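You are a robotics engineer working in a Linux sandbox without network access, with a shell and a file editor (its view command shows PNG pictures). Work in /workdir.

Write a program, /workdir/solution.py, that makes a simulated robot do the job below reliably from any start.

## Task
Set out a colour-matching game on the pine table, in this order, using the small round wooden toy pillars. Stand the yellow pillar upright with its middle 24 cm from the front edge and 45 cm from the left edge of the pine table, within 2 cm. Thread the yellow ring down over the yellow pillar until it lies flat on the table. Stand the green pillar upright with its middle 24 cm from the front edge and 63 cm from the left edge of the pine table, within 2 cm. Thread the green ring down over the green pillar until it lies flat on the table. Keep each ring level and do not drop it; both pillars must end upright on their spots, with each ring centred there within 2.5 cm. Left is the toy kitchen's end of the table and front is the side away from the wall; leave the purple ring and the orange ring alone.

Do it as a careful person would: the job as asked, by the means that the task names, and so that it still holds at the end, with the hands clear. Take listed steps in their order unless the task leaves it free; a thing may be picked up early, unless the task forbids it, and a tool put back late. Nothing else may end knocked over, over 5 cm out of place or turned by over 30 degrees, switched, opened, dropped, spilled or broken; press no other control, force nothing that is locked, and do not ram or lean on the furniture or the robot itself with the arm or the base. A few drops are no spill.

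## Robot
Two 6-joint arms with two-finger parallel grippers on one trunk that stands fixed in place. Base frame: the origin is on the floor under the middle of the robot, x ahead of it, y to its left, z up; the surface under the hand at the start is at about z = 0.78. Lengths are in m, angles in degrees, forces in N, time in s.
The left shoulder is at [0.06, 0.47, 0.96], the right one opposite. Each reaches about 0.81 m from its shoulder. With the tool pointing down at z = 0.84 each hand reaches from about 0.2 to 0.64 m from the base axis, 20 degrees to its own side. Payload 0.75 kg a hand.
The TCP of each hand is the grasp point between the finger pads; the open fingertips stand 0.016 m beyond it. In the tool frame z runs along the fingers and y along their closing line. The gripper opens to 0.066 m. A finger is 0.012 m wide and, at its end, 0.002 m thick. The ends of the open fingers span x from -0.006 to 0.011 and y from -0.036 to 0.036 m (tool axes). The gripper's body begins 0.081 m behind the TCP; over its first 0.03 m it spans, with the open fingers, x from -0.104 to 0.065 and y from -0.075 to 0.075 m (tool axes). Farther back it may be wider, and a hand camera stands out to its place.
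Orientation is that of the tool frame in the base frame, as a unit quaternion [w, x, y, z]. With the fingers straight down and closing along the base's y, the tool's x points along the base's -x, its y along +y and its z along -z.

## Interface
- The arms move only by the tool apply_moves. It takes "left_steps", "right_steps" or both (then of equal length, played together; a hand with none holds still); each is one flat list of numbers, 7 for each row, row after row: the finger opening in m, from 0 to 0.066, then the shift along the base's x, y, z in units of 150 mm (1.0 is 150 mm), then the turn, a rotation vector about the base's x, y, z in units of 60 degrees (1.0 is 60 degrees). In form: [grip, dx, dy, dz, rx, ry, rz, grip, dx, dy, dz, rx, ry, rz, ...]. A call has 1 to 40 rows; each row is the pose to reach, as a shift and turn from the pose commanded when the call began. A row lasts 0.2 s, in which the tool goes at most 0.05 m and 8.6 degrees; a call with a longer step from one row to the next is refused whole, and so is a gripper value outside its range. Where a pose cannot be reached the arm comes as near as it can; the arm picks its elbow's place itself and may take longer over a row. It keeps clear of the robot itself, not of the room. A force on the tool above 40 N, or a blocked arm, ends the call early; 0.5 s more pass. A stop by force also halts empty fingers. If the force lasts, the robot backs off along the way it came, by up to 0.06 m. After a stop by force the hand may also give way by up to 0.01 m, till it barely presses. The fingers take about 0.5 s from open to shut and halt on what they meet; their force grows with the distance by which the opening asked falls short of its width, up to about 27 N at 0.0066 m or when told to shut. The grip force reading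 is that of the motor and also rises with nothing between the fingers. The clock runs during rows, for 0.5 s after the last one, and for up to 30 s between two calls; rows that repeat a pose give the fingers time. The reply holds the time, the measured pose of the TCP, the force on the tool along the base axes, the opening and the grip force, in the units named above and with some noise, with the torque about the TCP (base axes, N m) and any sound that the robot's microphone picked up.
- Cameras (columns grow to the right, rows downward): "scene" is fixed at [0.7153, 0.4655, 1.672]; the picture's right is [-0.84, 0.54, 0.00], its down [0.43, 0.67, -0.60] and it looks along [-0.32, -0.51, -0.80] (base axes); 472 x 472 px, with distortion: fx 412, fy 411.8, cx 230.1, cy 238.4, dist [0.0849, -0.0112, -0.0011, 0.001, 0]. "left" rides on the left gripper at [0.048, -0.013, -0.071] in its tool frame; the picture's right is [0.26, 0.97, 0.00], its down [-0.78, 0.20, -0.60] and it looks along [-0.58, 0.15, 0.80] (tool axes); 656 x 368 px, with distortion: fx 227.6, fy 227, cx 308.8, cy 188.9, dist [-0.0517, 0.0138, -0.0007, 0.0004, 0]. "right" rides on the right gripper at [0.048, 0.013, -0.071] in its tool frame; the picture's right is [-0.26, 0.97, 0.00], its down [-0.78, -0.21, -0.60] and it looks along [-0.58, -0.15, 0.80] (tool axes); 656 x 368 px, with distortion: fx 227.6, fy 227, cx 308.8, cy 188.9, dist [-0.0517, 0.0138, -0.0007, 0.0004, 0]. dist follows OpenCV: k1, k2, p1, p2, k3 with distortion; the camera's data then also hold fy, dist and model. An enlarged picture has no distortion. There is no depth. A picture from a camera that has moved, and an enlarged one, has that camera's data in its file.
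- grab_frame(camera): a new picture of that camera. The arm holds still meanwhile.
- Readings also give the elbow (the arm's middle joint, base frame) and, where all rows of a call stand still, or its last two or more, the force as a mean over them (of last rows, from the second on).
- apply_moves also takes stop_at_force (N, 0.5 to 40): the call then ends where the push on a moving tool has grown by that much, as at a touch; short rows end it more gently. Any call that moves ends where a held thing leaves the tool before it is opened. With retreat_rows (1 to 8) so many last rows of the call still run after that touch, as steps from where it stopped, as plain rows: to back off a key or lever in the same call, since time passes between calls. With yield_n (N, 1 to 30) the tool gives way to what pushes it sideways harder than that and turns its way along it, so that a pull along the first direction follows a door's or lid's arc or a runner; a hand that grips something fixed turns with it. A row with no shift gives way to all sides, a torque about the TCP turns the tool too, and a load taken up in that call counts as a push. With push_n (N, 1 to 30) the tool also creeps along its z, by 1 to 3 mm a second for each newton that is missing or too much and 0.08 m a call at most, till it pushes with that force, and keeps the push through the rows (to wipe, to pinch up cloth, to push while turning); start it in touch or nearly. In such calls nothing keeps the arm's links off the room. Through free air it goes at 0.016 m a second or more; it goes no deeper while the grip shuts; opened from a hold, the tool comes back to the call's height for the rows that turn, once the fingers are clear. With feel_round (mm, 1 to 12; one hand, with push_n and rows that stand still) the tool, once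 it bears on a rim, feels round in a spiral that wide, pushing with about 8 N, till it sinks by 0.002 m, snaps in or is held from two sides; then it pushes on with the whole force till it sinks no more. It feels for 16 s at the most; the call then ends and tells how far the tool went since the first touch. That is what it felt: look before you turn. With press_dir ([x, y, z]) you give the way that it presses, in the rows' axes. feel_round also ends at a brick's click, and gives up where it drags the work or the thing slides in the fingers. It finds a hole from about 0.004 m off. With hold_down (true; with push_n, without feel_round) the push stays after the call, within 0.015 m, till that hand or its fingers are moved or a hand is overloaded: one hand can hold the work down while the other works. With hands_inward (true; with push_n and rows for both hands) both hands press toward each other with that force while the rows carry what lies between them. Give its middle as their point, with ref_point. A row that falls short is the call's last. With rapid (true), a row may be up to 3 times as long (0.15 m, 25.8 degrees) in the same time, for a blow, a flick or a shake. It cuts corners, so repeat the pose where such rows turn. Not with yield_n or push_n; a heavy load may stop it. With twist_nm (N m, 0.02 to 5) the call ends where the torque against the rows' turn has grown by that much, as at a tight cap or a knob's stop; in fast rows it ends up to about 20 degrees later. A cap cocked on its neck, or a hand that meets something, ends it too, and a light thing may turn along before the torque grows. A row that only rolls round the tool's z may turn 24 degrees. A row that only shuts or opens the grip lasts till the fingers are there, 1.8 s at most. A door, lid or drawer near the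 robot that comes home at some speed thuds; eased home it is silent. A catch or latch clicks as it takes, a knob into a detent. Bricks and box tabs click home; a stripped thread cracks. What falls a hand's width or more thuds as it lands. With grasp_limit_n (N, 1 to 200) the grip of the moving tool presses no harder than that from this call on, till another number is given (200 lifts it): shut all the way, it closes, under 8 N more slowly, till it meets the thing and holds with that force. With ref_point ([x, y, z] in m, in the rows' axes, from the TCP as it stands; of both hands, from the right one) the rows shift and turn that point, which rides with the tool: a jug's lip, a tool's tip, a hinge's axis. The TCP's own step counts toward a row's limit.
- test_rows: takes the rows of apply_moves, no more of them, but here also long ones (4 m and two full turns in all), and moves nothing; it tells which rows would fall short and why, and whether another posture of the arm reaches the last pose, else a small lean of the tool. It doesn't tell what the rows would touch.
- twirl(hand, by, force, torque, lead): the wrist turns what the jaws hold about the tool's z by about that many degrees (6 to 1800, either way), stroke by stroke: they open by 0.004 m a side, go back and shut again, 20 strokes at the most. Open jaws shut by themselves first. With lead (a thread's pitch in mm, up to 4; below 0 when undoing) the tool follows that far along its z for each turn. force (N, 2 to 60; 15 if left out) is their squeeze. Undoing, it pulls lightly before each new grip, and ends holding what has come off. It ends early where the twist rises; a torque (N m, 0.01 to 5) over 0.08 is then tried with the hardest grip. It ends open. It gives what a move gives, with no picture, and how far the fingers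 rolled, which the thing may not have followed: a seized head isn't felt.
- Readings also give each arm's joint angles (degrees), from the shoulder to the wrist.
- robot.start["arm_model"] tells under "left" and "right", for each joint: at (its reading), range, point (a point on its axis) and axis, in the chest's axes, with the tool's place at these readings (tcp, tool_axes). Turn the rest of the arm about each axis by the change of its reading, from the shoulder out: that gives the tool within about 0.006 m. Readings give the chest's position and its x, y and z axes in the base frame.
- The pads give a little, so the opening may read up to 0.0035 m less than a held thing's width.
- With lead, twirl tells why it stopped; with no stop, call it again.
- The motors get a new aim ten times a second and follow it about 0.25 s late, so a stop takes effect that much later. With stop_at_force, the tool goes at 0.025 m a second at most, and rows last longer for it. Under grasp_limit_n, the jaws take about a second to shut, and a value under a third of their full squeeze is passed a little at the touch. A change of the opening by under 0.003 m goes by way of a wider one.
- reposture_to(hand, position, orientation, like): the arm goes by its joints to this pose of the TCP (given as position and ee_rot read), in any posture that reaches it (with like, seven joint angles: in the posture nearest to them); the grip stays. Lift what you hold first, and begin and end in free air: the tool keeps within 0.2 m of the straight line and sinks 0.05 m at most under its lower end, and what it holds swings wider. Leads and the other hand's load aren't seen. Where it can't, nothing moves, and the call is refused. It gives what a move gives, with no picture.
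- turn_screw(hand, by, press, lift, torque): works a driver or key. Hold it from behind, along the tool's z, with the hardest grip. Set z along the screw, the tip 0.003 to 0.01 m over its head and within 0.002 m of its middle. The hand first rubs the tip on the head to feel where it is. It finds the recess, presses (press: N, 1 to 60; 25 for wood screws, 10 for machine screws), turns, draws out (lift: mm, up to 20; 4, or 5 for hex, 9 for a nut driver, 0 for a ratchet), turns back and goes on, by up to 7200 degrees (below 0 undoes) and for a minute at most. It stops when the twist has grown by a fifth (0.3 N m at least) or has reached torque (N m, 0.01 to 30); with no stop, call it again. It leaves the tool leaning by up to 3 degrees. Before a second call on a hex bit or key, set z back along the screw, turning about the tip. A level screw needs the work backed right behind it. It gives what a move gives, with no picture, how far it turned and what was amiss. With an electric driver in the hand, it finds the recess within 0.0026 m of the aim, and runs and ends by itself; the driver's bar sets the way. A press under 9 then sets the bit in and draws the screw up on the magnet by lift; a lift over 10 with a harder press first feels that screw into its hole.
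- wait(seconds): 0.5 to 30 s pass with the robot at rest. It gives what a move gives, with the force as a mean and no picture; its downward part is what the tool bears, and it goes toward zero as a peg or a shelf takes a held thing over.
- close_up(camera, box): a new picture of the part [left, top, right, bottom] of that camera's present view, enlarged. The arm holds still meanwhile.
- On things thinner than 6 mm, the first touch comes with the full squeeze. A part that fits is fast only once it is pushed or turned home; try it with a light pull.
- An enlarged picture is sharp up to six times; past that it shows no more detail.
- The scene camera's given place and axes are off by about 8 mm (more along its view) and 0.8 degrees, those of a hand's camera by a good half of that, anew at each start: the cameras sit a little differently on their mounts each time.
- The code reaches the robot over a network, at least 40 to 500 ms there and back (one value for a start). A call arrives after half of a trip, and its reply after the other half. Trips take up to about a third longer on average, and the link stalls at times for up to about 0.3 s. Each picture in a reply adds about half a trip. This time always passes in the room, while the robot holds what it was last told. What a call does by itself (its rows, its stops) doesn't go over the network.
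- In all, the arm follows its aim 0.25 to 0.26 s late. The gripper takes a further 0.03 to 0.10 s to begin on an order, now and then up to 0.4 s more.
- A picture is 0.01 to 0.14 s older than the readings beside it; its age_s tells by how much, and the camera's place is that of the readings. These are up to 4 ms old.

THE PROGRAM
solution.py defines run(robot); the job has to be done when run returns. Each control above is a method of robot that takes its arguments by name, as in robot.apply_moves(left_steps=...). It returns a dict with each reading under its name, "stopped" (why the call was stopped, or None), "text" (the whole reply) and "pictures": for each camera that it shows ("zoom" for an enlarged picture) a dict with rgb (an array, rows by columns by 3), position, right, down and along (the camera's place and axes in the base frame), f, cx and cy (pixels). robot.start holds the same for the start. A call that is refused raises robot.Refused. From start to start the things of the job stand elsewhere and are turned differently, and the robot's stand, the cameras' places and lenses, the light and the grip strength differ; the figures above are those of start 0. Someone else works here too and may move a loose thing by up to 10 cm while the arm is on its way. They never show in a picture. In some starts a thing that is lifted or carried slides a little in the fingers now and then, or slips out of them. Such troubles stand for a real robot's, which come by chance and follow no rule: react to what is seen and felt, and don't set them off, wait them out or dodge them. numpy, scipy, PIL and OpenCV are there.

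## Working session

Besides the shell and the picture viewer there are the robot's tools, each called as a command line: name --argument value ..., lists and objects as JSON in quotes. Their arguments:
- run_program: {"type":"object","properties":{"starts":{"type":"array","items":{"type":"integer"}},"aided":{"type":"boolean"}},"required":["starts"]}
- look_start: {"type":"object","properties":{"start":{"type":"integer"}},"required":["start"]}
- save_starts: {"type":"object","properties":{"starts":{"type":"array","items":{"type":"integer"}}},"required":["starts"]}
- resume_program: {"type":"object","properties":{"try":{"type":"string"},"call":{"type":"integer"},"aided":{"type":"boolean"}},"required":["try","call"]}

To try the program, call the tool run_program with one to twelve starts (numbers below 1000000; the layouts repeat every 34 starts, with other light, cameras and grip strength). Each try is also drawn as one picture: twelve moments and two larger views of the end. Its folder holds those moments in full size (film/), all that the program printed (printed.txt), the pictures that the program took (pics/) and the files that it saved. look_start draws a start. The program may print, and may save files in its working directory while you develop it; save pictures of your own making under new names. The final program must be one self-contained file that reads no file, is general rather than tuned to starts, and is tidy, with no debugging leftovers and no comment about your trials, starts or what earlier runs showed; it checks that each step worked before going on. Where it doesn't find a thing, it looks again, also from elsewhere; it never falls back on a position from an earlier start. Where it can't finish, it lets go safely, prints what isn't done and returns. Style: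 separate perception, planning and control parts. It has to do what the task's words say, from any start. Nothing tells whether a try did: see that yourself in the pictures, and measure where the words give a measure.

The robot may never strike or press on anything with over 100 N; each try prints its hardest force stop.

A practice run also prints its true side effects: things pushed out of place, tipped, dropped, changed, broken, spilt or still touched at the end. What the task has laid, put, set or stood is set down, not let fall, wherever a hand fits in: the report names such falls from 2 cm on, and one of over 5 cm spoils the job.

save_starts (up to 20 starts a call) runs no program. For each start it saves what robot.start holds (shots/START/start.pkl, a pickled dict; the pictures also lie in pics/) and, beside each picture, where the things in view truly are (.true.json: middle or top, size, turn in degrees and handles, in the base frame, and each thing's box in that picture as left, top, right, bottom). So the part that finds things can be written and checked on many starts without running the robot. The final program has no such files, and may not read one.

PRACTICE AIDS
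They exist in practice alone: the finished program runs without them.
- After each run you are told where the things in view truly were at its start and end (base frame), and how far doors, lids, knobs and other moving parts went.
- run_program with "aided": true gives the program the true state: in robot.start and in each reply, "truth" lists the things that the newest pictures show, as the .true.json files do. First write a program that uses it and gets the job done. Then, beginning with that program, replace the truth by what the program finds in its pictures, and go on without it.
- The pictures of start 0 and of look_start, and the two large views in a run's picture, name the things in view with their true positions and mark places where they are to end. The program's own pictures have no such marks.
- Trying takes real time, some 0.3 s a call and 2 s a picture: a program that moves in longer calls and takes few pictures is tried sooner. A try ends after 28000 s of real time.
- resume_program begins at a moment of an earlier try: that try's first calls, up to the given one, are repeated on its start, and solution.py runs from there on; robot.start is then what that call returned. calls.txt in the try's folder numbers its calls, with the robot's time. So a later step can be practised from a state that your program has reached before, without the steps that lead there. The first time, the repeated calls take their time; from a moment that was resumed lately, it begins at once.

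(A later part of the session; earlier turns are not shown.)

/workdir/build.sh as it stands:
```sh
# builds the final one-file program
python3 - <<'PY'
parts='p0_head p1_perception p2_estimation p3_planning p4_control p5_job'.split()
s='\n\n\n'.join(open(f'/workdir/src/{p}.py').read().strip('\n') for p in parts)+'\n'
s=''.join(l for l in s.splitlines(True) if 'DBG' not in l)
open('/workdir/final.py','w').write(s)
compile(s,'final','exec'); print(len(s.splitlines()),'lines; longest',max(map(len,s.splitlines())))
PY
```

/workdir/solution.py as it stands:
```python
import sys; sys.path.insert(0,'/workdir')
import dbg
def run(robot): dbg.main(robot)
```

```bash
cd /workdir && cat src/p2_estimation.py src/p3_planning.py
```

```text
# ---------------------------------------------------------------------------------------------
# Estimation
# ---------------------------------------------------------------------------------------------

class Chain:
    """The kinematics of one arm."""

    JOINTS = [0, 1, 3, 4, 5, 6]
    LEAST_BEND = 28  # of the elbow

    def __init__(self, start, side):
        model = start["arm_model"][side]
        chest, axes = np.array(start["chest position"]), nearest_rotation(start["chest axes"])
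        self.home, self.limits, points, directions = (
            np.array(model[key], float)[self.JOINTS] for key in ("at", "range", "point", "axis"))
        self.points, self.axes = chest + points @ axes.T, unit(directions) @ axes.T
        self.tool = Pose(chest + axes @ model["tcp"], axes @ nearest_rotation(model["tool_axes"]))
        self.shoulder, self.limits[2, 0] = self.points[1], self.LEAST_BEND

    def _chain(self, q):
        R, shift, axes, points = np.eye(3), np.zeros(3), [], []
        for axis, point, joint in zip(self.axes, self.points,
                                      turn(self.axes * np.radians(q - self.home)[:, None])):
            axes.append(R @ axis)
            points.append(R @ point + shift)
            shift, R = shift + R @ (point - joint @ point), R @ joint
        return Pose(R @ self.tool.p + shift, R @ self.tool.R), np.array(axes), np.array(points)

    def tcp(self, q):
        return self._chain(q)[0]

    def torques(self, q, force):
        """The joint torques that a force at the fingertips amounts to."""
        pose, axes, points = self._chain(q)
        return np.cross(axes, pose.p + pose.R @ TIP - points) @ force

    def levers(self, q):
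        """The leverage that the weight of the elbow, the wrist and the hand has on each joint."""
        pose, axes, points = self._chain(q)
        parts = ((0.5, points[2], 2), (1.0, points[4], 3), (0.6, pose.p, 6))
        return sum(share * (np.cross(axes, point - points) @ -UP) * (np.arange(6) < joints)
                   for share, point, joints in parts)

    def solve(self, goal, q):
        """The joint angles near q that put the TCP at the goal, or None.

        With a joint at its limit, the tool keeps to the goal's place and gives way in its turn.
        """
        weights, (low, high) = np.repeat([1.0, 0.025], 3), self.limits.T
        for _ in range(40):
            pose, axes, points = self._chain(q)
            error = weights * np.r_[goal.p - pose.p, rotvec_of(goal.R @ pose.R.T)]
            jacobian = weights * np.c_[np.cross(axes, pose.p - points), axes]
            pull = jacobian @ error
            jacobian[((q <= low) & (pull < 0)) | ((q >= high) & (pull > 0))] = 0
            step = np.degrees(np.linalg.solve(jacobian @ jacobian.T + 1e-6 * np.eye(6), jacobian @ error))
            q = np.clip(q + step * min(1, 20 / (np.abs(step).max() + 1e-9)), low, high)
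            if np.abs(step).max() < 0.002:
                return q if norm(error[:3]) < 0.003 and norm(error[3:]) < 0.012 else None
        return None


class World:
    """A Kalman filter over all that the readings do not tell.

    Each joint has a fixed offset and a slack that changes as the arm moves. The table is known by
    its front left corner and its yaw, and each toy by the place of its middle.
    """

    OFFSET = np.array([1.0, 0.8, 1.0, 2.2, 1.8, 2.3])
    SLACK = np.array([0.15, 0.15, 0.25, 0.5, 0.5, 0.5])
    SLACK_TRAVEL = 60.0
    TABLE = slice(24, 27)

    def __init__(self, chains, toys):
        self.chains = chains
        self.offset = {side: slice(12 * i, 12 * i + 6) for i, side in enumerate(chains)}
        self.slack = {side: slice(12 * i + 6, 12 * i + 12) for i, side in enumerate(chains)}
        self.slot = {toy: slice(27 + 2 * i, 29 + 2 * i) for i, toy in enumerate(toys)}
        self.x = np.r_[np.zeros(24), 0.22, 0.57, 0.0, np.zeros(2 * len(toys))]
        self.P = np.diag(np.r_[self.OFFSET, self.SLACK, self.OFFSET, self.SLACK, 0.1, 0.1, 2.0,
                               np.full(2 * len(toys), 0.1)] ** 2)
        self.axis = {}  # of each toy whose place is known
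        self.edge_votes = {"front": 0, "left": 0}  # pictures that agree on each edge

    def joint_errors(self, side, x=None):
        x = self.x if x is None else x
        return x[self.offset[side]] + x[self.slack[side]]

    def tcp(self, side, q, x=None):
        return self.chains[side].tcp(q + self.joint_errors(side, x))

    def place(self, toy):
        axis = self.axis[toy]
        return Place(np.r_[self.x[self.slot[toy]], TABLE_Z + toy.resting_height(axis)], axis)

    def table(self, x=None):
        """The table's front left corner and the outward directions of its front and left edge."""
        front, left, yaw = (self.x if x is None else x)[self.TABLE]
        return np.array([front, left, TABLE_Z]), {"front": heading(yaw + 180), "left": heading(yaw + 90)}

    def spot(self, colour):
        corner, outward = self.table()
        return corner - FROM_FRONT * outward["front"] - FROM_LEFT[colour] * outward["left"]

    def arm_moved(self, side, travel):
        kept, s = np.exp(-travel / self.SLACK_TRAVEL), self.slack[side]
        self.x[s] *= kept
        self.P[s] *= kept
        self.P[:, s] *= kept
        self.P[s, s] += np.diag(self.SLACK ** 2) * (1 - kept ** 2)

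    def put(self, toy, place):
        """Take the toy to be about at this place, whatever was known of it before."""
        s = self.slot[toy]
        self.x[s], self.axis[toy] = place.centre[:2], place.axis
        self.P[s] = self.P[:, s] = 0
        self.P[s, s] = np.eye(2) * 0.1 ** 2

    def forget(self, toy):
        self.axis.pop(toy, None)

    def _update(self, residual, covariance, gate):
        """An iterated filter step that drives the residual to zero; False if it is too unlikely."""
        x = self.x
        for _ in range(2):
            r = residual(x)
            H = np.stack([residual(x + d) - r for d in 1e-5 * np.eye(len(x))], 1) / 1e-5
            surprise = H @ (x - self.x) - r
            weight = np.linalg.inv(H @ self.P @ H.T + covariance)
            gain = self.P @ H.T @ weight
            x = self.x + gain @ surprise
        if surprise @ weight @ surprise > gate:
            return False
        self.x, self.P = x, self.P - gain @ H @ self.P
        self.P = (self.P + self.P.T) / 2
        return True

    def anchored(self, camera, sighting):
        """A function that gives the middle and the axis of a sighted toy for a state of the filter.

        camera gives the pose of the camera for such a state.
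        """
        eye = camera(self.x)
        centre, axis = (sighting.centre - eye.p) @ eye.R, sighting.axis @ eye.R

        def located(x):
            pose = camera(x)
            return np.r_[pose.p + pose.R @ centre, pose.R @ axis]

        return located

    def see_twice(self, first, second, covariance):
        """Take in that two anchored sightings are of one and the same level toy."""
        self._update(lambda x: (first(x) - second(x))[:5], covariance[:5, :5], 40)

    def see_toy(self, camera, toy, sighting, may_have_moved):
        """Take in a toy that rests on the table; False if it does not seem to."""
        located = self.anchored(camera, sighting)
        upright = abs(sighting.axis[2]) > 0.7
        rows, height = [0, 1, 2, 3, 4] if upright else [0, 1, 2, 5], toy.resting_height(sighting.axis)
        covariance, s = sighting.covariance[np.ix_(rows, rows)], self.slot[toy]

        def residual(x):
            return (located(x) - np.r_[x[s], TABLE_Z + height, 0, 0, 0])[rows]

        self.P[s, s] += np.eye(2) * 0.0002 ** 2
        if toy not in self.axis or not self._update(residual, covariance, 20):
            before = self.x.copy(), self.P.copy(), dict(self.axis)
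            self.put(toy, sighting)
            if not (may_have_moved and self._update(residual, covariance, 30)):
                self.x, self.P, self.axis = before
                return False
        self.axis[toy] = UP if upright else unit(flat(located(self.x)[3:]))
        return True

    def see_edge(self, camera, name, points):
        eye = camera(self.x)
        rays = (points - eye.p) @ eye.R

        def residual(x):
            pose, (corner, outward) = camera(x), self.table(x)
            d = rays @ pose.R.T
            return (pose.p + d * (TABLE_Z - pose.p[2]) / d[:, 2:] - corner) @ outward[name]

        covariance = np.diag(0.005 * norm(rays)) ** 2 + 0.0015 ** 2
        if self._update(residual, covariance, 11):
            self.edge_votes[name] += 1
        elif self.edge_votes[name] == 1:
            i = self.TABLE.start + list(self.edge_votes).index(name)
            self.P[i, i] += 0.1 ** 2
            self.edge_votes[name] = int(self._update(residual, covariance, 11))


# ---------------------------------------------------------------------------------------------
# Planning
# ---------------------------------------------------------------------------------------------

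# A way to hold a toy: the hand's pose about the toy's middle, the opening to come in with, the least
# and the most opening that a good hold can have, and the way to go toward the toy before shutting.
Grip = namedtuple("Grip", "pose opening widths nudge", defaults=[0.0])
# Upright cylinders to keep clear of: middles on the table, radii, and heights of their tops.
Obstacles = namedtuple("Obstacles", "middles radii tops")
Option = namedtuple("Option", "cost side pose grip")

TRAVEL_HEIGHT = 0.09
LOW_LIFT, HIGH_LIFT = 0.012, 0.074  # of a toy above the table, and above the pillars
YAWS = np.arange(0, 360, 15)


def leaning(lean, back=heading(0)):
    """Tool axes with a level closing line, leaning toward the camera's side, which faces back."""
    sin, cos = np.sin(np.radians(lean)), np.cos(np.radians(lean))
    x, z = cos * back - sin * UP, -sin * back - cos * UP
    return np.array([x, np.cross(z, x), z]).T


def waist_grip(pillar, lean, rise=0.0):
    """Round the middle of a pillar, or so much above it."""
    width = 2 * pillar.radius
    return Grip(Pose(UP * rise, leaning(lean)), width + 0.024, (width - 0.008, width + 0.003))


def chord_grip(ring, lean):
    """Across a ring's outside, short of its middle, so that the hole stays free."""
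    clear, touching = np.sqrt(np.array([ring.radius + 0.004, 0.965 * ring.radius]) ** 2 - (OPEN / 2) ** 2)
    height = 0.006 if ring.radius < 0.04 else 0.009
    tips = np.array([clear + Fingers.TIP_HALF, 0, height - ring.half])
    return Grip(Pose(tips, leaning(lean)), OPEN, (0.054, 0.067), clear - touching)


def wall_grip(ring, lean):
    """Across a ring's wall, with one finger in the hole."""
    wall = ring.radius - BORE
    middle = np.array([0, BORE + wall / 2, 0.0])
    return Grip(Pose(middle, leaning(lean)), wall + 0.016, (wall - 0.007, wall + 0.006))


def plain_grips(toy, axis):
    """The ways for one hand to move a toy about, the best first."""
    if toy.is_ring:
        return [wall_grip(toy, lean) for lean in (5, 15)]
    if axis[2] < 0.7:
        return [waist_grip(toy, lean) for lean in (45, -35)]
    return [waist_grip(toy, lean) for lean in (15, 25, 5, 35)] + [waist_grip(toy, 10, 0.01)]


def miss(pose, goal):
    """How far a hand is from its goal; height counts for less."""
    return norm((pose.p - goal.p) * [1, 1, 0.6])


def shifted(pose, shift):
    return Pose(pose.p + shift, pose.R)


def backed_off(pose, height=TRAVEL_HEIGHT):
    """The pose drawn back along the fingers until their tips are at this height."""
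    return shifted(pose, pose.R[:, 2] * min(0, (TABLE_Z + height - pose.p[2]) / pose.R[2, 2]))


def between(a, b, share):
    return Pose(a.p + (b.p - a.p) * share, turn(rotvec_of(b.R @ a.R.T) * share) @ a.R)


def clearance(points, obstacles):
    """The least distance from any of the points to any of the obstacles."""
    beside = norm(points[:, None, :2] - obstacles.middles[:, :2]) - obstacles.radii
    return np.maximum(beside, points[:, 2:] - obstacles.tops).min(initial=1.0)


def headroom(pose, opening):
    """How far a hand can sink before it meets the table."""
    return (pose.p + Fingers(opening).hull() @ pose.R.T)[:, 2].min() - TABLE_Z


def footprint(toy, centre):
    """Points round the underside of a toy."""
    return centre - UP * toy.half + toy.radius * np.array([heading(a) for a in range(0, 360, 15)])


class Planner:
    """Chooses grips, carrying heights and free spots from what the world holds."""

    def __init__(self, world):
        self.world = world
        x, y = np.meshgrid(np.arange(0.15, 0.66, 0.008), np.arange(-0.5, 0.66, 0.008))
        self.cells = np.c_[x.ravel(), y.ravel(), np.full(x.size, TABLE_Z)]
        self.bare, self.covered = np.zeros((2, x.size), bool)

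    def map_clutter(self, view, is_clear):
        """Note where a view shows bare pine, and where it shows something other than the toys."""
        pixels = view.project(self.cells)
        colours = view.colours(pixels)
        seen = view.shows(pixels) & is_clear(self.cells) & ~is_robot(colours)
        for toy in self.world.axis:
            place = self.world.place(toy)
            near = seen & (norm(self.cells - place.centre) < 0.14)
            seen[near] = ~toy.hides(place, self.cells[near], view.pose.p, 0.015)
        self.bare |= seen & (woodiness(colours) > 0.36)
        self.covered |= seen

    def on_table(self, points, margin):
        corner, outward = self.world.table()
        return np.all([(points - corner) @ out < -margin for out in outward.values()], 0)

    def clutter(self, near, span):
        cells = self.cells[self.covered & ~self.bare & self.on_table(self.cells, 0.03)
                           & (norm(self.cells - near) < span)]
        return Obstacles(cells, np.full(len(cells), 0.005), np.full(len(cells), TABLE_Z + 0.04))

    def toys(self, excepted):
        rows = []
        for toy in self.world.axis.keys() - {excepted}:
            centre, axis = self.world.place(toy)
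            radius = toy.radius if axis[2] > 0.7 else np.hypot(toy.radius, toy.half)
            rows.append([*centre, radius, 2 * centre[2] - TABLE_Z])
        rows = np.reshape(rows, (-1, 5))
        return Obstacles(rows[:, :3], rows[:, 3], rows[:, 4])

    def strain(self, side, pose):
        """How awkward a pose is for an arm: 0 when easy, infinite when too near a limit.

        A stretched arm is awkward too, since its friction reads as a large force on the tool.
        """
        chain = self.world.chains[side]
        wrist = pose.p - 0.216 * pose.R[:, 2] - chain.shoulder
        if norm(wrist) > 0.6:
            return np.inf
        swing = (bearing(pose.R[:, 0]) - bearing(-wrist) + 180) % 360 - 180
        sense = chain.axes[0, 2]
        q = chain.solve(shifted(pose, -pose.R @ TIP),
                        np.array([sense * bearing(wrist), 20, 70, 0, 90, -sense * swing]))
        if q is None:
            return np.inf
        spare = min((q - chain.limits[:, 0]).min(), (chain.limits[:, 1] - q).min(),
                    q[4] - 18, 100 - abs(q[3]), 150 - abs(q[5]))
        stretch = max(0, norm(wrist) - 0.5) / 0.06
        return np.inf if spare < 3 else max(0, 1 - spare / 25) ** 2 + stretch ** 4

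    def best_yaw(self, side, grip, centre, toy, yaws=YAWS, lift=LOW_LIFT):
        """The best way, if any, to turn a grip about the upright through the centre, and to lift it so far."""
        toys, clutter = self.toys(toy), self.clutter(centre, 0.15)
        hand, ranked = Fingers(grip.opening).hull(), []
        to_shoulder = flat(self.world.chains[side].shoulder - centre)
        for yaw in yaws:
            R = turn(UP * np.radians(yaw))
            pose = Pose(centre + R @ grip.pose.p, R @ grip.pose.R)
            points = pose.p + hand @ pose.R.T
            room = clearance(points, toys)
            if room > 0.005 and points[:, 2].min() > TABLE_Z + 0.001:
                cost = (angle(flat(pose.R[:, 0]), to_shoulder) / 70) ** 2 + 4 * max(0, 1 - room / 0.025) ** 2
                ranked.append((cost + 3 * (clearance(points, clutter) < 0.008), pose))
        best = None
        for cost, pose in sorted(ranked, key=lambda entry: entry[0]):
            if best and cost >= best.cost:
                break
            cost += 2 * max(self.strain(side, other)
                            for other in (pose, backed_off(pose), shifted(pose, UP * lift)))
            if cost < (best.cost if best else np.inf):
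                best = Option(cost, side, pose, grip)
        return best

    def pick(self, toy, grips, target, lift=LOW_LIFT):
        """The best way, if any, for one hand to take a toy that it can also set down at the target."""
        centre, axis = self.world.place(toy)
        options = []
        for side in self.world.chains:
            for rank, grip in enumerate(grips):
                end, yaws = grip, YAWS
                if axis[2] < 0.7:
                    end, yaws = self.stood_up(grip), bearing(axis) + np.array([0, 180])
                take = self.best_yaw(side, grip, centre, toy, yaws)
                leave = take and self.best_yaw(side, end, target + UP * toy.half, toy, lift=lift)
                if leave:
                    options.append(take._replace(cost=take.cost + leave.cost + 0.4 * rank))
        return sorted(options, key=lambda option: option.cost)[:1]

    @staticmethod
    def stood_up(grip):
        """The grip on a lying pillar once the hand has swung the pillar upright."""
        swing = turn(np.array([0, np.pi / 2, 0]) * np.sign(grip.pose.R[0, 2]))
        return grip._replace(pose=Pose(swing @ grip.pose.p, swing @ grip.pose.R))

    def carrying_height(self, toy, start, end, hands):
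        """The least lift at which a toy and its hands pass everything on their way.

        The toy's middle goes from start to end; hands holds each one's opening, first and last pose.
        """
        toys, clutter = self.toys(toy), self.clutter((start + end) / 2, 0.35)
        shares = np.linspace(0, 1, 14)
        load = np.concatenate([footprint(toy, start + (end - start) * share) for share in shares])
        poses = [(opening, between(first, last, share)) for opening, first, last in hands for share in shares]
        points = np.concatenate([load] + [pose.p + Fingers(opening).hull() @ pose.R.T for opening, pose in poses])
        for lift in (LOW_LIFT, 0.036, 0.046):
            if clearance(points + UP * lift, toys) > 0.008 and clearance(load + UP * lift, clutter) > 0.003:
                return lift
        return HIGH_LIFT

    def free_spots(self, toy, near, avoid=()):
        """Spots with room for the toy, the nearest first, away from the given (point, distance)s."""
        spots = self.cells[self.on_table(self.cells, toy.radius + 0.015) & (norm(self.cells - near) < 0.3)]
        for point, distance in avoid:
            spots = spots[norm(flat(spots - point)) > distance]
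        toys, clutter = self.toys(toy), self.clutter(near, 0.4)
        spots = spots[np.argsort(norm(spots - near))]
        while len(spots):
            spot, spots = spots[0], spots[1:]
            if min(clearance(spot[None], toys) - 0.008, clearance(spot[None], clutter)) > toy.radius + 0.012:
                yield spot
                spots = spots[norm(spots - spot) > 0.035]

    @staticmethod
    def mismatch(left, right):
        """How badly two hands' poses go together: they should face each other, and lean well apart."""
        spread = angle(left.R[:, 2], right.R[:, 2])
        if spread < 66:  # the grippers' bodies would meet
            return np.inf
        return (angle(flat(left.R[:, 0]), -flat(right.R[:, 0])) / 20) ** 2 + ((spread - 74) / 10) ** 2

    def two_handed(self, ring, pillar, start):
        """The best pair, if any, of facing chord grips to take a ring from the start down over a pillar."""
        end = flat(self.world.place(pillar).centre) + UP * start[2]
        choices = []
        for side in self.world.chains:
            options = []
            for yaw in np.arange(-45, 46, 7.5) + 90 * np.sign(self.world.chains[side].shoulder[1]):
                for grip in (chord_grip(ring, lean) for lean in (30, 34, 38, 42)):
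                    take = self.best_yaw(side, grip, start, ring, [yaw])
                    leave = take and self.best_yaw(side, grip, end, ring, [yaw], HIGH_LIFT)
                    if leave:
                        options.append(take._replace(cost=take.cost + leave.cost))
            choices.append(options)
        pairs = [(a.cost + b.cost + self.mismatch(a.pose, b.pose), a, b) for a in choices[0] for b in choices[1]]
        cost, *options = min(pairs, key=lambda pair: pair[0], default=[np.inf])
        DBG['cost'] = cost
        return options if cost < 8 else []
```

```bash
cd /workdir && cat src/p1_perception.py; cat dbg.py
```

```text
# ---------------------------------------------------------------------------------------------
# Perception
# ---------------------------------------------------------------------------------------------

DBG = {}
NEAR = 0.015  # how far from its known place a toy is sought first

Sighting = namedtuple("Sighting", "centre axis covariance hue sharp")


def sight_lines(points, eye):
    """Points along the way from each of the points toward the eye."""
    steps = np.r_[0.001, np.arange(0.002, 0.13, 0.003)]
    return points[:, None] + unit(eye - points)[:, None] * steps[:, None]


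class Fingers(namedtuple("Fingers", "width")):
    """Two wedge-shaped fingers, described from the middle of their tips."""

    TIP_HALF, TIP_THICK = 0.005, 0.0016
    FRONT, BACK, INNER, OUTER = 0.348, 0.193, 0.096, 0.453  # slopes of the four faces

    def hides(self, pose, points, eye, margin):
        x, y, z = np.moveaxis((sight_lines(points, eye) - pose.p) @ pose.R, -1, 0)
        y = np.abs(y) - self.width / 2
        return ((z < margin) & (x > -self.TIP_HALF + self.FRONT * z - margin)
                & (x < self.TIP_HALF - self.BACK * z + margin) & (y > -self.INNER * z - margin)
                & (y < self.TIP_THICK - self.OUTER * z + margin)).any(1)

    def edges(self):
        """Points on the edges of both fingertips, and the edges' directions there."""
        points, along = [], []
        for side in (1, -1):
            front = np.array([-self.TIP_HALF, side * self.width / 2, 0])
            back = front + [2 * self.TIP_HALF, side * self.TIP_THICK, 0]
            for start, run in ((front, np.array([2 * self.TIP_HALF, 0, 0])),
                               (front, 0.025 * np.array([-self.FRONT, side * self.INNER, -1])),
                               (back, 0.025 * np.array([self.BACK, side * self.OUTER, -1]))):
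                points.append(start + np.linspace(0.1, 0.9, 12)[:, None] * run)
                along.append(np.tile(unit(run), (12, 1)))
        return np.concatenate(points), np.concatenate(along)

    def hull(self):
        """Points on the fingers and on the underside of the hand's body."""
        points = [[x, side * (self.width / 2 + y), -h]
                  for h in np.arange(0, 0.08, 0.012) for side in (1, -1)
                  for x in (-self.TIP_HALF - self.FRONT * h, 0, self.TIP_HALF + self.BACK * h)
                  for y in (self.INNER * h, self.TIP_THICK + self.OUTER * h)]
        for xs, half, h in (((-0.02, 0.035), 0.075, 0.091), ((0.035, 0.068), 0.03, 0.084),
                            ((0.035, 0.068), 0.03, 0.12), ((-0.108, -0.03), 0.025, 0.111)):
            points += [[x, y, -h] for x in np.linspace(*xs, 4) for y in np.linspace(-half, half, 7)]
        return np.array(points)


class Toy:
    """A round wooden toy: a pillar with bevelled ends, or a chamfered ring with a countersunk hole."""

    BEVEL, CHAMFER, COUNTERSINK = 0.001, 0.008, 0.004
    HUES = {"yellow": (38.0, 72.0, 6.0), "green": (80.0, 165.0, 30.0)}  # from, to, full contrast

    def __init__(self, colour, kind, radius, height):
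        self.name = f"{colour} {kind}"
        self.colour, self.is_ring = colour, kind == "ring"
        self.radius, self.half = radius, height / 2
        circles = [(radius - self.BEVEL / 2, self.half - self.BEVEL / 2)]
        if self.is_ring:
            circles = [(radius, self.half - self.CHAMFER), (radius - self.CHAMFER, self.half),
                       (BORE + self.COUNTERSINK, self.half), (BORE, self.half - self.COUNTERSINK)]
        self.circles = [(r, side * z) for r, z in circles for side in (1, -1)]

    def resting_height(self, axis):
        return self.half if abs(axis[2]) > 0.7 else self.radius

    def hides(self, place, points, eye, margin=-1e-4):
        """Which of the points this toy, grown by the margin, hides from the eye."""
        d = sight_lines(points, eye) - place.centre
        z = d @ place.axis
        r = norm(d - z[..., None] * place.axis)
        depth = self.half - np.abs(z)
        inside = (depth > -margin) & (r < self.radius + margin)
        inside &= r < self.radius + margin + depth - (self.CHAMFER if self.is_ring else self.BEVEL)
        if self.is_ring:
            inside &= r > BORE - margin + np.maximum(0, self.COUNTERSINK - depth)
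        return inside.any(1)

    def edges(self, place, eye):
        """Points on the edges that the eye sees, and the edges' directions there."""
        centre, axis = place
        to_eye = eye - centre - axis * ((eye - centre) @ axis)
        a = unit(to_eye + 1e-9)
        b = np.cross(axis, a)
        phi = np.linspace(0, 2 * np.pi, 48 if self.is_ring else 72, endpoint=False)[:, None]
        radial, tangent = np.cos(phi) * a + np.sin(phi) * b, np.cos(phi) * b - np.sin(phi) * a
        circles, facing = self.circles, np.copysign(1, (eye - centre) @ axis)
        if not self.is_ring:  # the far end's bevel is out of sight
            circles = [circles[int(facing < 0)], (self.radius, facing * (self.BEVEL - self.half))]
        points = [centre + r * radial + z * axis for r, z in circles]
        along = [tangent] * len(points)
        if not self.is_ring and norm(to_eye) > 1.2 * self.radius:
            cos = self.radius / norm(to_eye)
            heights = np.linspace(-0.94, 0.94, 20)[:, None] * self.half
            for sin in (np.sqrt(1 - cos ** 2), -np.sqrt(1 - cos ** 2)):
                points.append(centre + self.radius * (cos * a + sin * b) + heights * axis)
                along.append(np.tile(axis, (len(heights), 1)))
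        points, along = np.concatenate(points), np.concatenate(along)
        seen = ~self.hides(place, points, eye)
        return points[seen], along[seen]

    def outline(self, centres, axis, eye):
        """For each centre, points round the toy's silhouette and their outward directions."""
        sight = unit(centres - eye)[:, None]
        across = unit(np.cross(axis, sight))
        away = np.cross(across, axis)
        phi = np.radians(np.arange(11.25, 360, 22.5))
        level = np.sign(np.cos(phi))
        if not self.is_ring:
            phi = np.r_[phi, np.radians([90] * 4 + [270] * 4)]
            level = np.r_[level, [-0.6, -0.2, 0.2, 0.6] * 2]
        radial = np.cos(phi)[:, None] * away + np.sin(phi)[:, None] * across
        rise = (-np.sign(sight @ axis) * level)[..., None] * axis
        rim = self.radius * radial + self.circles[0][1] * rise
        outward = unit(np.cross(np.cross(axis, radial), centres[:, None] + rim - eye))
        outward *= np.sign((outward * rim).sum(-1, keepdims=True))
        if self.is_ring:
            chamfer = self.CHAMFER * (rise - radial)
            rim += chamfer * ((chamfer * outward).sum(-1, keepdims=True) > 0)
        return centres[:, None] + rim, outward


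class View:
    """One picture, with the lens and the pose of the camera that took it."""

    def __init__(self, picture, pose):
        self.pose = pose
        self.rgb = cv2.GaussianBlur(picture["rgb"].astype(np.float32), (0, 0), 0.8)
        self.focal = np.array([picture["f"], picture.get("fy", picture["f"])], float)
        self.middle = np.array([picture["cx"], picture["cy"]], float)
        self.dist = np.array(picture.get("dist", np.zeros(5)), float)

    def project(self, points):
        d = (points - self.pose.p) @ self.pose.R
        x, y = (d[..., i] / np.maximum(d[..., 2], 1e-3) for i in (0, 1))
        k1, k2, p1, p2, _ = self.dist
        r2 = np.minimum(x * x + y * y, 5)
        k = 1 + k1 * r2 + k2 * r2 * r2
        return self.middle + self.focal * np.stack(
            [x * k + 2 * p1 * x * y + p2 * (r2 + 2 * x * x),
             y * k + 2 * p2 * x * y + p1 * (r2 + 2 * y * y)], -1)

    def shows(self, pixels):
        return ((pixels > 2) & (pixels < np.array(self.rgb.shape[1::-1]) - 3)).all(-1)

    def colours(self, pixels):
        count = pixels.size // 2
        block = np.resize(pixels.astype(np.float32), (count // 1000 + 1, 1000, 2))
        found = cv2.remap(self.rgb, block, None, cv2.INTER_LINEAR, borderMode=cv2.BORDER_REPLICATE)
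        return found.reshape(-1, 3)[:count].reshape(*pixels.shape[:-1], 3)

    def normals(self, points, along):
        t = unit(self.project(points + 1e-4 * along) - self.project(points))
        return np.c_[-t[:, 1], t[:, 0]]

    def pixel_size(self, point):
        return (point - self.pose.p) @ self.pose.R[:, 2] / self.focal[0]


def pose_of(picture):
    return Pose(np.array(picture["position"]),
                nearest_rotation([picture["right"], picture["down"], picture["along"]]))


def hue_of(rgb):
    r, g, b = np.moveaxis(rgb, -1, 0)
    return np.degrees(np.arctan2(np.sqrt(3) * (g - b), 2 * r - g - b))


def is_robot(rgb):
    """The robot is dark and without colour."""
    return (np.ptp(rgb, axis=-1) < 0.3 * rgb.max(-1) + 10) & (rgb.max(-1) < 120)


def woodiness(rgb):
    """High on the pine, lit or shaded, and low on the floor, the robot and most other things."""
    r, g, b = np.moveaxis(rgb, -1, 0)
    return (np.minimum(g, 2 * r - g) - b) / (rgb.max(-1) + 10)


def outline_scores(view, toy, centres, axis, covers, least):
    """For each centre, the share of the toy's outline that has its hue inside and another outside.

    covers are the (thing, place)s in the way; an outline of which less than the share least is in
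    sight scores less.
    """
    (low, high, contrast), gap = Toy.HUES[toy.colour], 0.003
    points, outward = toy.outline(centres, axis, view.pose.p)
    inward = 0 if toy.is_ring else 0.12 * (centres[:, None] - points)  # away from a pillar's corners
    pixels = [view.project(points - gap * outward + inward), view.project(points + gap * outward)]
    inner, outer = (view.colours(p) for p in pixels)
    usable = view.shows(pixels[0]) & view.shows(pixels[1]) & ~is_robot(inner) & ~is_robot(outer)
    for other, place in covers:
        usable &= ~other.hides(place, points[len(points) // 2], view.pose.p, gap)
    hue = hue_of(inner)
    step = hue - hue_of(outer)
    step = np.where(step < -25, -step, step)
    match = (hue > low) & (hue < high) & (np.ptp(inner, axis=-1) > 20)
    return (np.clip(step / contrast, 0, 1) * match * usable).mean(1) / np.maximum(usable.mean(1), least)


def least_share(span):
    """A toy that is sought far and wide must be in plain sight."""
    return 0.75 if span > NEAR else 0.25


def level_grid(span, pitch):
    ticks = np.arange(-span, span + 1e-6, pitch)
    return np.stack(np.meshgrid(ticks, ticks, [0.0]), -1).reshape(-1, 3)


def likely_centres(view, toy, guess, span, covers):
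    """The best few centres on a level grid round the guessed place."""
    grid = guess.centre + level_grid(span, 0.003)
    if span > NEAR:
        low, high, _ = Toy.HUES[toy.colour]
        probes = (UP * toy.half + np.outer([1, -1], heading(0)) * (BORE + toy.radius) / 2) * toy.is_ring
        pixels = view.project(grid + probes[:, None])
        hue = hue_of(view.colours(pixels))
        from_above = unit(view.pose.p - grid)[:, 2] > 0.6
        grid, covers = grid[from_above & ((hue > low) & (hue < high) & view.shows(pixels)).any(0)], ()
    if not len(grid):
        return []
    scores = np.concatenate([outline_scores(view, toy, part, guess.axis, covers, least_share(span))
                             for part in np.array_split(grid, len(grid) // 5000 + 1)])
    found = []
    while len(found) < 3 and scores.max() > 0.45:
        near = norm(grid - grid[scores.argmax()])
        best = (near < 0.008) & (scores > scores.max() - 0.03)
        found.append((scores.max(), Place(grid[best].mean(0), guess.axis)))
        scores[near < 0.03] = 0
    return found


def find_edges(view, pixels, normals, reach):
    """The offset along each normal to the colour edge near by, its strength, and the colours passed."""
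    offsets = np.arange(-reach - 1.5, reach + 1.51, 0.5)
    scan = pixels[:, None] + normals[:, None] * offsets[:, None]
    colours = view.colours(scan)
    slope, offsets = norm(colours[:, 4:] - colours[:, :-4]), offsets[3:-3]
    before, at, after = slope[:, :-2], slope[:, 1:-1], slope[:, 2:]
    peaks = at * (at >= before) * (at >= after)
    pick = np.arange(len(scan)), (peaks * np.exp(-0.8 * (offsets / reach) ** 2)).argmax(1)
    bend = np.minimum(before[pick] - 2 * at[pick] + after[pick], -1e-3)
    offset = offsets[pick[1]] + 0.25 * np.clip((before[pick] - after[pick]) / bend, -1, 1)
    return offset, peaks[pick] * view.shows(scan).all(1), colours


def fit_rigid(view, points, pivot, normals, targets, weights, scale, prior):
    """Robust least squares for the shift and the turn about the pivot that put points on edges.

    prior is (stiffness, offset): the step is also drawn toward cancelling that offset.
    Returns the step, its information matrix and the points' remaining errors in pixels.
    """
    stiffness, offset = prior
    step = np.zeros(6)
    for _ in range(4):
        arms = (points - pivot) @ turn(step[3:]).T
        moved = pivot + step[:3] + arms
        pixels = view.project(moved)
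        errors = ((pixels - targets) * normals).sum(1)
        slopes = np.stack([((view.project(moved + d) - pixels) * normals).sum(1)
                           for d in 1e-5 * np.eye(3)], 1) / 1e-5
        jacobian = np.c_[slopes, np.cross(arms, slopes)]
        weighted = jacobian.T * weights / (1 + (errors / scale) ** 2)
        information = weighted @ jacobian + stiffness
        step -= np.linalg.solve(information, weighted @ errors + stiffness @ (step + offset))
    return step, information, errors


def visible_edges(view, toy, place, covers):
    points, along = toy.edges(place, view.pose.p)
    for other, at in covers:
        free = ~other.hides(at, points, view.pose.p, 0.0015)
        points, along = points[free], along[free]
    return points, along


def best_shift(view, points, along, shifts, gap):
    """The shift that lays the points best on edges in the picture, whatever their colours."""
    pixels = view.project(points + shifts[:, None])
    across = max(1, gap / view.pixel_size(points.mean(0))) * view.normals(points, along)
    step = norm(view.colours(pixels + across) - view.colours(pixels - across))
    return shifts[(step / (step + 40) * view.shows(pixels)).sum(1).argmax()]


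def fit_toy(view, toy, guess, covers, least, loose):
    """Refine a toy's place on its edges. A loose toy may be far from its guessed tilt and height."""
    centre, axis = guess
    size = view.pixel_size(centre)
    tilt, rise = (0.3, 0.02) if loose else (0.06, 0.008)
    for grade in (7, 6, 5) * loose + (4, 4, 3, 2, 1.5, 1.5):
        reach = round(grade * max(1, 0.0006 / size))
        points, along = visible_edges(view, toy, Place(centre, axis), covers)
        if len(points) < 16:
            return None
        pixels, normals = view.project(points), view.normals(points, along)
        offsets, strength, colours = find_edges(view, pixels, normals, reach)
        weights = np.minimum(strength / 30, 1) ** 2 * (strength > 5) * ~is_robot(colours).any(1)
        strayed = np.r_[centre - guess.centre, np.cross(guess.axis, axis)]
        stiffness = np.diag(1 / np.array([0.05, 0.05, rise, tilt, tilt, tilt]) ** 2)
        stiffness[3:, 3:] += 1e7 * np.outer(axis, axis)  # a spin about the axis means nothing
        problem = centre, normals, pixels + normals * offsets[:, None], weights, reach / 4, (stiffness, strayed)
        step, information, errors = fit_rigid(view, points, *problem)
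        centre, axis = centre + step[:3], turn(step[3:]) @ axis
    support = ((np.abs(errors) < max(0.8, 0.0006 / size)) & (weights > 0)).sum()
    if support < max(70 if toy.is_ring else 16, 0.62 * (weights > 0).sum()):
        return None
    low, high, _ = Toy.HUES[toy.colour]
    if not low - 15 < np.median(hue_of(view.colours(view.project(0.8 * points + 0.2 * centre)))) < high - 6:
        return None
    to_place = np.eye(6)
    to_place[3:, 3:] = np.cross(np.eye(3), axis).T
    noise = max(0.3, 0.0001 / size) ** 2 * support / 6
    # Blur and facets make a toy look a little wider or slimmer, and with that nearer or farther.
    radial = unit(np.cross(axis, np.cross(points - centre, axis)))
    doubt = 0.00012 if toy.is_ring else 0.0003
    swell = 10 * (fit_rigid(view, points + 0.1 * doubt * radial, *problem)[0] - step)
    covariance = to_place @ (noise * np.linalg.inv(information) + np.outer(swell, swell)) @ to_place.T
    covariance += np.diag([0.0002] * 3 + [0.003] * 3) ** 2
    hue = outline_scores(view, toy, centre[None], axis, covers, least)[0]
    sharp = ((np.abs(errors) < max(0.6, 0.0003 / size)) & (weights > 0.1)).mean()
    DBG[tuple(centre)] = (support, (weights > 0).sum(), len(points))
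    return Sighting(centre, axis, covariance, hue, sharp)


def find_toy(view, toy, guesses, span, covers=(), loose=False):
    """The toy as seen within the span of one of the guessed places, or None.

    Far and wide a toy is known by its hue. Near its known place sharp edges will do as well, since
    glare and shade can wash the hue out.
    """
    candidates = [c for guess in guesses for c in likely_centres(view, toy, guess, span, covers)]
    places = [place for _, place in sorted(candidates, key=lambda c: -c[0])[:4]]
    for guess in guesses if span <= NEAR else ():
        points, along = visible_edges(view, toy, guess, covers)
        if len(points) >= 16 and view.shows(view.project(points)).mean() > 0.5:
            shift = best_shift(view, points, along, level_grid(span, 0.001), 0.0007)
            places += [guess, guess._replace(centre=guess.centre + shift)]
    fits = filter(None, [fit_toy(view, toy, place, covers, least_share(span), loose) for place in places])
    if span > NEAR:
        fits = [fit for fit in fits if fit.hue > 0.8]
    else:
        fits = [fit for fit in fits
                if (fit.hue > 0.55 or fit.sharp > 0.5) and norm(fit.centre - guesses[0].centre) < 1.5 * NEAR]
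    return max(fits, key=lambda fit: fit.hue + 2 * fit.sharp, default=None)


def is_sure(sighting):
    """Whether a sighting is good enough to overrule what was known of a toy's place."""
    return sighting.hue > 0.5 and sighting.sharp > 0.45 and sighting.hue + sighting.sharp > 1.2


def find_table_edge(view, origin, outward, is_clear):
    """Two points on the table's edge that runs near the origin, or None.

    Scan lines cross the expected edge; each gives the innermost place where the pine ends,
    and the straight line that most of these places share is the edge.
    """
    along = np.cross(UP, outward)
    spots, depths = np.arange(-0.45, 0.45, 0.006), np.arange(-0.16, 0.20, 0.001)
    grid = origin + spots[:, None, None] * along + depths[:, None] * outward
    pixels = view.project(grid)
    colours = view.colours(pixels)
    sharp, broad = (np.roll(colours, -n, 1) - np.roll(colours, n, 1) for n in (2, 6))
    step = norm(sharp - broad / 3)
    wood = cv2.blur(woodiness(colours), (7, 1))
    inner, outer = cv2.dilate(wood, np.ones((1, 80)), anchor=(79, 0)), np.roll(wood, -6, 1)
    usable = cv2.erode((view.shows(pixels) & is_clear(grid)).astype(np.uint8), np.ones((1, 19))) > 0
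    ends = usable & (inner > 0.3) & (outer < np.minimum(inner - 0.12, 0.38))
    pine_beyond = np.cumsum(((wood > 0.45) & usable)[:, ::-1], 1)[:, ::-1]
    ends &= np.roll(pine_beyond, -6, 1) < 8
    ends &= (step > 14) & (step >= cv2.dilate(step, np.ones((1, 13))))
    ends[:, :22] = ends[:, -10:] = False
    lines = ends.any(1)
    s, d = spots[lines], depths[ends.argmax(1)[lines]]
    best = np.zeros(len(s), bool)
    for slope in np.arange(-0.15, 0.151, 0.01) if len(s) else ():
        together = np.abs(np.subtract.outer(d - slope * s, d - slope * s)) < 0.002
        best = max(best, together[together.sum(1).argmax()], key=np.sum)
    if best.sum() < 15:
        return None
    line, ends = np.polyfit(s[best], d[best], 1), np.percentile(s[best], [10, 90])
    return origin + ends[:, None] * along + np.polyval(line, ends)[:, None] * outward


def fit_camera_mount(view, width):
    """The camera's true pose in the tool's frame, from a view of the fingertips, or None."""
    points, along = Fingers(width).edges()
    points = points + TIP
    normals = view.normals(points, along)
    ticks = np.arange(-0.016, 0.0161, 0.001)
    shifts = np.stack(np.meshgrid(ticks, ticks, ticks[::3]), -1).reshape(-1, 3) @ view.pose.R.T
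    shift, R = best_shift(view, points, along, shifts, 0.0007), np.eye(3)
    stiffness = np.diag([1e2] * 3 + [4e4] * 3)
    for reach in (14, 8, 4, 3):
        moved = TIP + shift + (points - TIP) @ R.T
        pixels = view.project(moved)
        offsets, strength, _ = find_edges(view, pixels, normals, reach)
        step, _, errors = fit_rigid(view, moved, TIP + shift, normals,
                                    pixels + normals * offsets[:, None], strength > 25,
                                    reach / 3, (stiffness, np.r_[shift, rotvec_of(R)]))
        shift, R = shift + step[:3], turn(step[3:]) @ R
    if ((np.abs(errors) < 1) & (strength > 25)).reshape(2, -1).sum(1).min() < 16:
        return None
    return Pose(TIP + R.T @ (view.pose.p - TIP - shift), R.T @ view.pose.R)


"""Development wrapper: loads the parts, logs calls and estimates."""
import pickle,time,types,traceback,numpy as np,cv2
np.set_printoptions(suppress=True,linewidth=200,precision=1)
PARTS=('p0_head','p1_perception','p2_estimation','p3_planning','p4_control','p5_job')
def load():
    src=''.join(open(f'/workdir/src/{f}.py').read() for f in PARTS); open('/tmp/core_src.py','w').write(src)
    m=types.ModuleType('core'); exec(compile(src,'/tmp/core_src.py','exec'),m.__dict__); return m
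class Tap:
    def __init__(s,r): s.r=r; s.start=r.start; s.Refused=r.Refused; s.log=[('start',{},r.start)]; s.truth=r.start.get('truth'); s.t=0; s.last=r.start; s.snaps={}
    def __getattr__(s,n):
        def f(**k):
            rep=getattr(s.r,n)(**k); s.log.append((n,k,rep))
            if rep.get('truth') and rep.get('pictures'): s.truth=rep['truth']
            if rep.get('time_s'): s.t=rep['time_s']; s.last=rep
            return rep
        return f
def instrument(C,tap,out):
    def say(*a): print(f'[{len(tap.log)-1} t{tap.t:.0f}]',*a,file=out,flush=True)
    def true(toy,c):
        T=[t for t in tap.truth or [] if t['name']==('stacking ring' if toy.is_ring else 'toy pillar') and abs(t['size'][0]-2*toy.radius)<2e-3]
        if not T: return ''
        t=min(T,key=lambda t:np.linalg.norm(t['centre']-c)); return f"err {((c-t['centre'])*1000).round(0)} true tilt {t['tilt']}"
    def wrap(cls,name,after=None,before=None):
        f=getattr(cls,name)
        def g(*a,**k):
            if before: before(*a,**k)
            r=f(*a,**k)
            if after: after(r,*a,**k)
            return r
        setattr(cls,name,g)
    fits=[]
    def found(r,view,toy,guesses,span,covers=(),loose=False):
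        fits.append((len(tap.log)-1,view.pose,toy.name,guesses,span,[(getattr(o,'name',None) or o.width,tuple(p)) for o,p in covers],loose,r and tuple(r)))
        if r: say(f'   see {toy.name} {r.centre*1000} ax {np.degrees(r.axis[:2])} hue {r.hue:.2f} sh {r.sharp:.2f} sup',"%d/%d/%d"%C.DBG.get(tuple(r.centre),(0,0,0)) if hasattr(C,'DBG') else '',f'sd {np.sqrt(np.diag(r.covariance))[:3]*1000} d {(r.centre-guesses[0].centre)*1000 if span<.05 else "wide"}',true(toy,r.centre),)
        elif span<.05 and (loose or view.focal[0]>260): say('   MISS',toy.name)
    wrap(C,'find_toy',found)
    wrap(C.World,'see_toy',lambda r,*a:r or say('   REJECTED'))
    wrap(C.World,'put',lambda r,w,toy,pl,*a:say('   put',toy.name))
    def edge(r,w,cam,name,pts):
        T=[t for _,_,rep in tap.log for t in rep.get('truth') or [] if t['name']=='pine table']
        say('   edge',name,pts[:,:2].ravel()*1000,w.edge_votes,'spot',w.spot('yellow')[:2]*1000,T[0]['top'][:2]+np.array([.01,.365]) if 0 and T else '')
    wrap(C.World,'see_edge',edge)
    wrap(C.Arm,'calibrate',lambda r,a:say('mount',a.side,a.calibrated,a.mount.p*1000))
    def moved(r,rig,routes,*aa,**k):
        say('move',' | '.join(f"{a.side[0]} {g[-1].p*1000} e {(a.pose.p-g[-1].p)*1000} r {np.degrees(np.linalg.norm(C.rotvec_of(a.pose.R@g[-1].R.T))):.1f} w {a.width*1000:.1f} F {np.array(tap.last[a.side+'_contact_force']).round().astype(int)}" for a,g in routes.items()))
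    wrap(C.Rig,'move',moved)
    wrap(C.Rig,'fingers',lambda r,rig,a,o,**k:say('fingers',a.side,a.width,tap.last[a.side+'_grasp_force']))
    def load(r,job,target=None):
        L=job.rig.load; p=L.place; s=f'LOAD {L.toy.name} {p.centre*1000} ax {np.degrees(p.axis[:2])}'
        if target is not None and target in job.world.axis: s+=f' miss {(p.centre-p.axis*L.toy.half-job.world.place(target).centre-C.UP*target.half)*1000} seen {r}'
        say(s)
    wrap(C.Scout,'search',before=lambda s,a,v,t:say('   search',a.side,t.name))
    wrap(C.Scout,'check_load',load); wrap(C.Scout,'survey',before=lambda *a:say('== survey'))
    for n in ('take','carry','lower','start_onto','slide_pair','release','let_go','stage','make_way','move_aside'):
        if hasattr(C.Job,n): wrap(C.Job,n,before=lambda job,*a,n=n,**k:say('==',n,*[x.name for x in a if hasattr(x,'name')]))
    def snap(job,*a,**k):
        w=job.world
        tap.snaps[len(tap.log)-1]=pickle.dumps(dict(x=w.x,P=w.P,axis={t.name:a for t,a in w.axis.items()},votes=w.edge_votes,maps=(job.planner.bare,job.planner.covered),
            arms={s:dict(mount=tuple(a.mount),band=a.band,sag=a.sag,command=tuple(a.command),opening=a.opening) for s,a in job.arms.items()},start=tap.start))
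    for n in ('advance','take'): wrap(C.Job,n,before=snap)
    f=C.Setback.__init__
    def init(s,*a): f(s,*a); say('SETBACK',*a)
    C.Setback.__init__=init
    return fits,say
def main(robot,body=None):
    C=load(); tap=Tap(robot); out=open('trace.txt','w'); fits,say=instrument(C,tap,out); t=time.process_time()
    try: (body or (lambda C,r,say:C.run(r)))(C,tap,say)
    except Exception: traceback.print_exc(file=out); print(traceback.format_exc()[-130:])
    finally:
        out.flush(); T=open('trace.txt').read(); print('dips',[x.count(' miss ') for x in [y.split('==')[0] for y in T.split('== start_onto')[1:]]],end=' ')
        print(f'calls {len(tap.log)} time {tap.t} cpu {time.process_time()-t:.0f}')
        pickle.dump((tap.log,[(a,tuple(b),c,[tuple(g) for g in d],*e) for a,b,c,d,*e in fits]),open('log.pkl','wb')); out.close(); pickle.dump(tap.snaps,open('snaps.pkl','wb'))
def restore(C,tap,run,call):
    import glob
    d=pickle.loads(pickle.load(open(glob.glob(f'/workdir/runs/{run}*/snaps.pkl')[0],'rb'))[call]); now=tap.start; tap.start=d['start']; tap.log[0]=('start',{},tap.start)
    if 'left_position' not in now: now=tap.wait(seconds=.5)
    job=C.Job(tap); w=job.world; pass
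    for s,a in job.arms.items():
        a.calibrated=True; a.read(now) if 'left_position' in now else None; v=d['arms'][s]; a.mount=C.Pose(*v['mount']); a.command=C.Pose(*v['command']); a.opening=v['opening']
        if int(run[:3])>27: a.band=v['band']; a.sag=v['sag']
    w.x,w.P,w.edge_votes=d['x'],d['P'],d['votes']; w.axis={t:d['axis'][t.name] for t in job.toys if t.name in d['axis']}; job.planner.bare,job.planner.covered=d['maps']
    return job
```

```bash
cd /workdir && sh build.sh && cp final.py solution.py && cp -r src src_v5 && grep -n "DBG\|open(" solution.py
```

```text
1748 lines; longest 119
```

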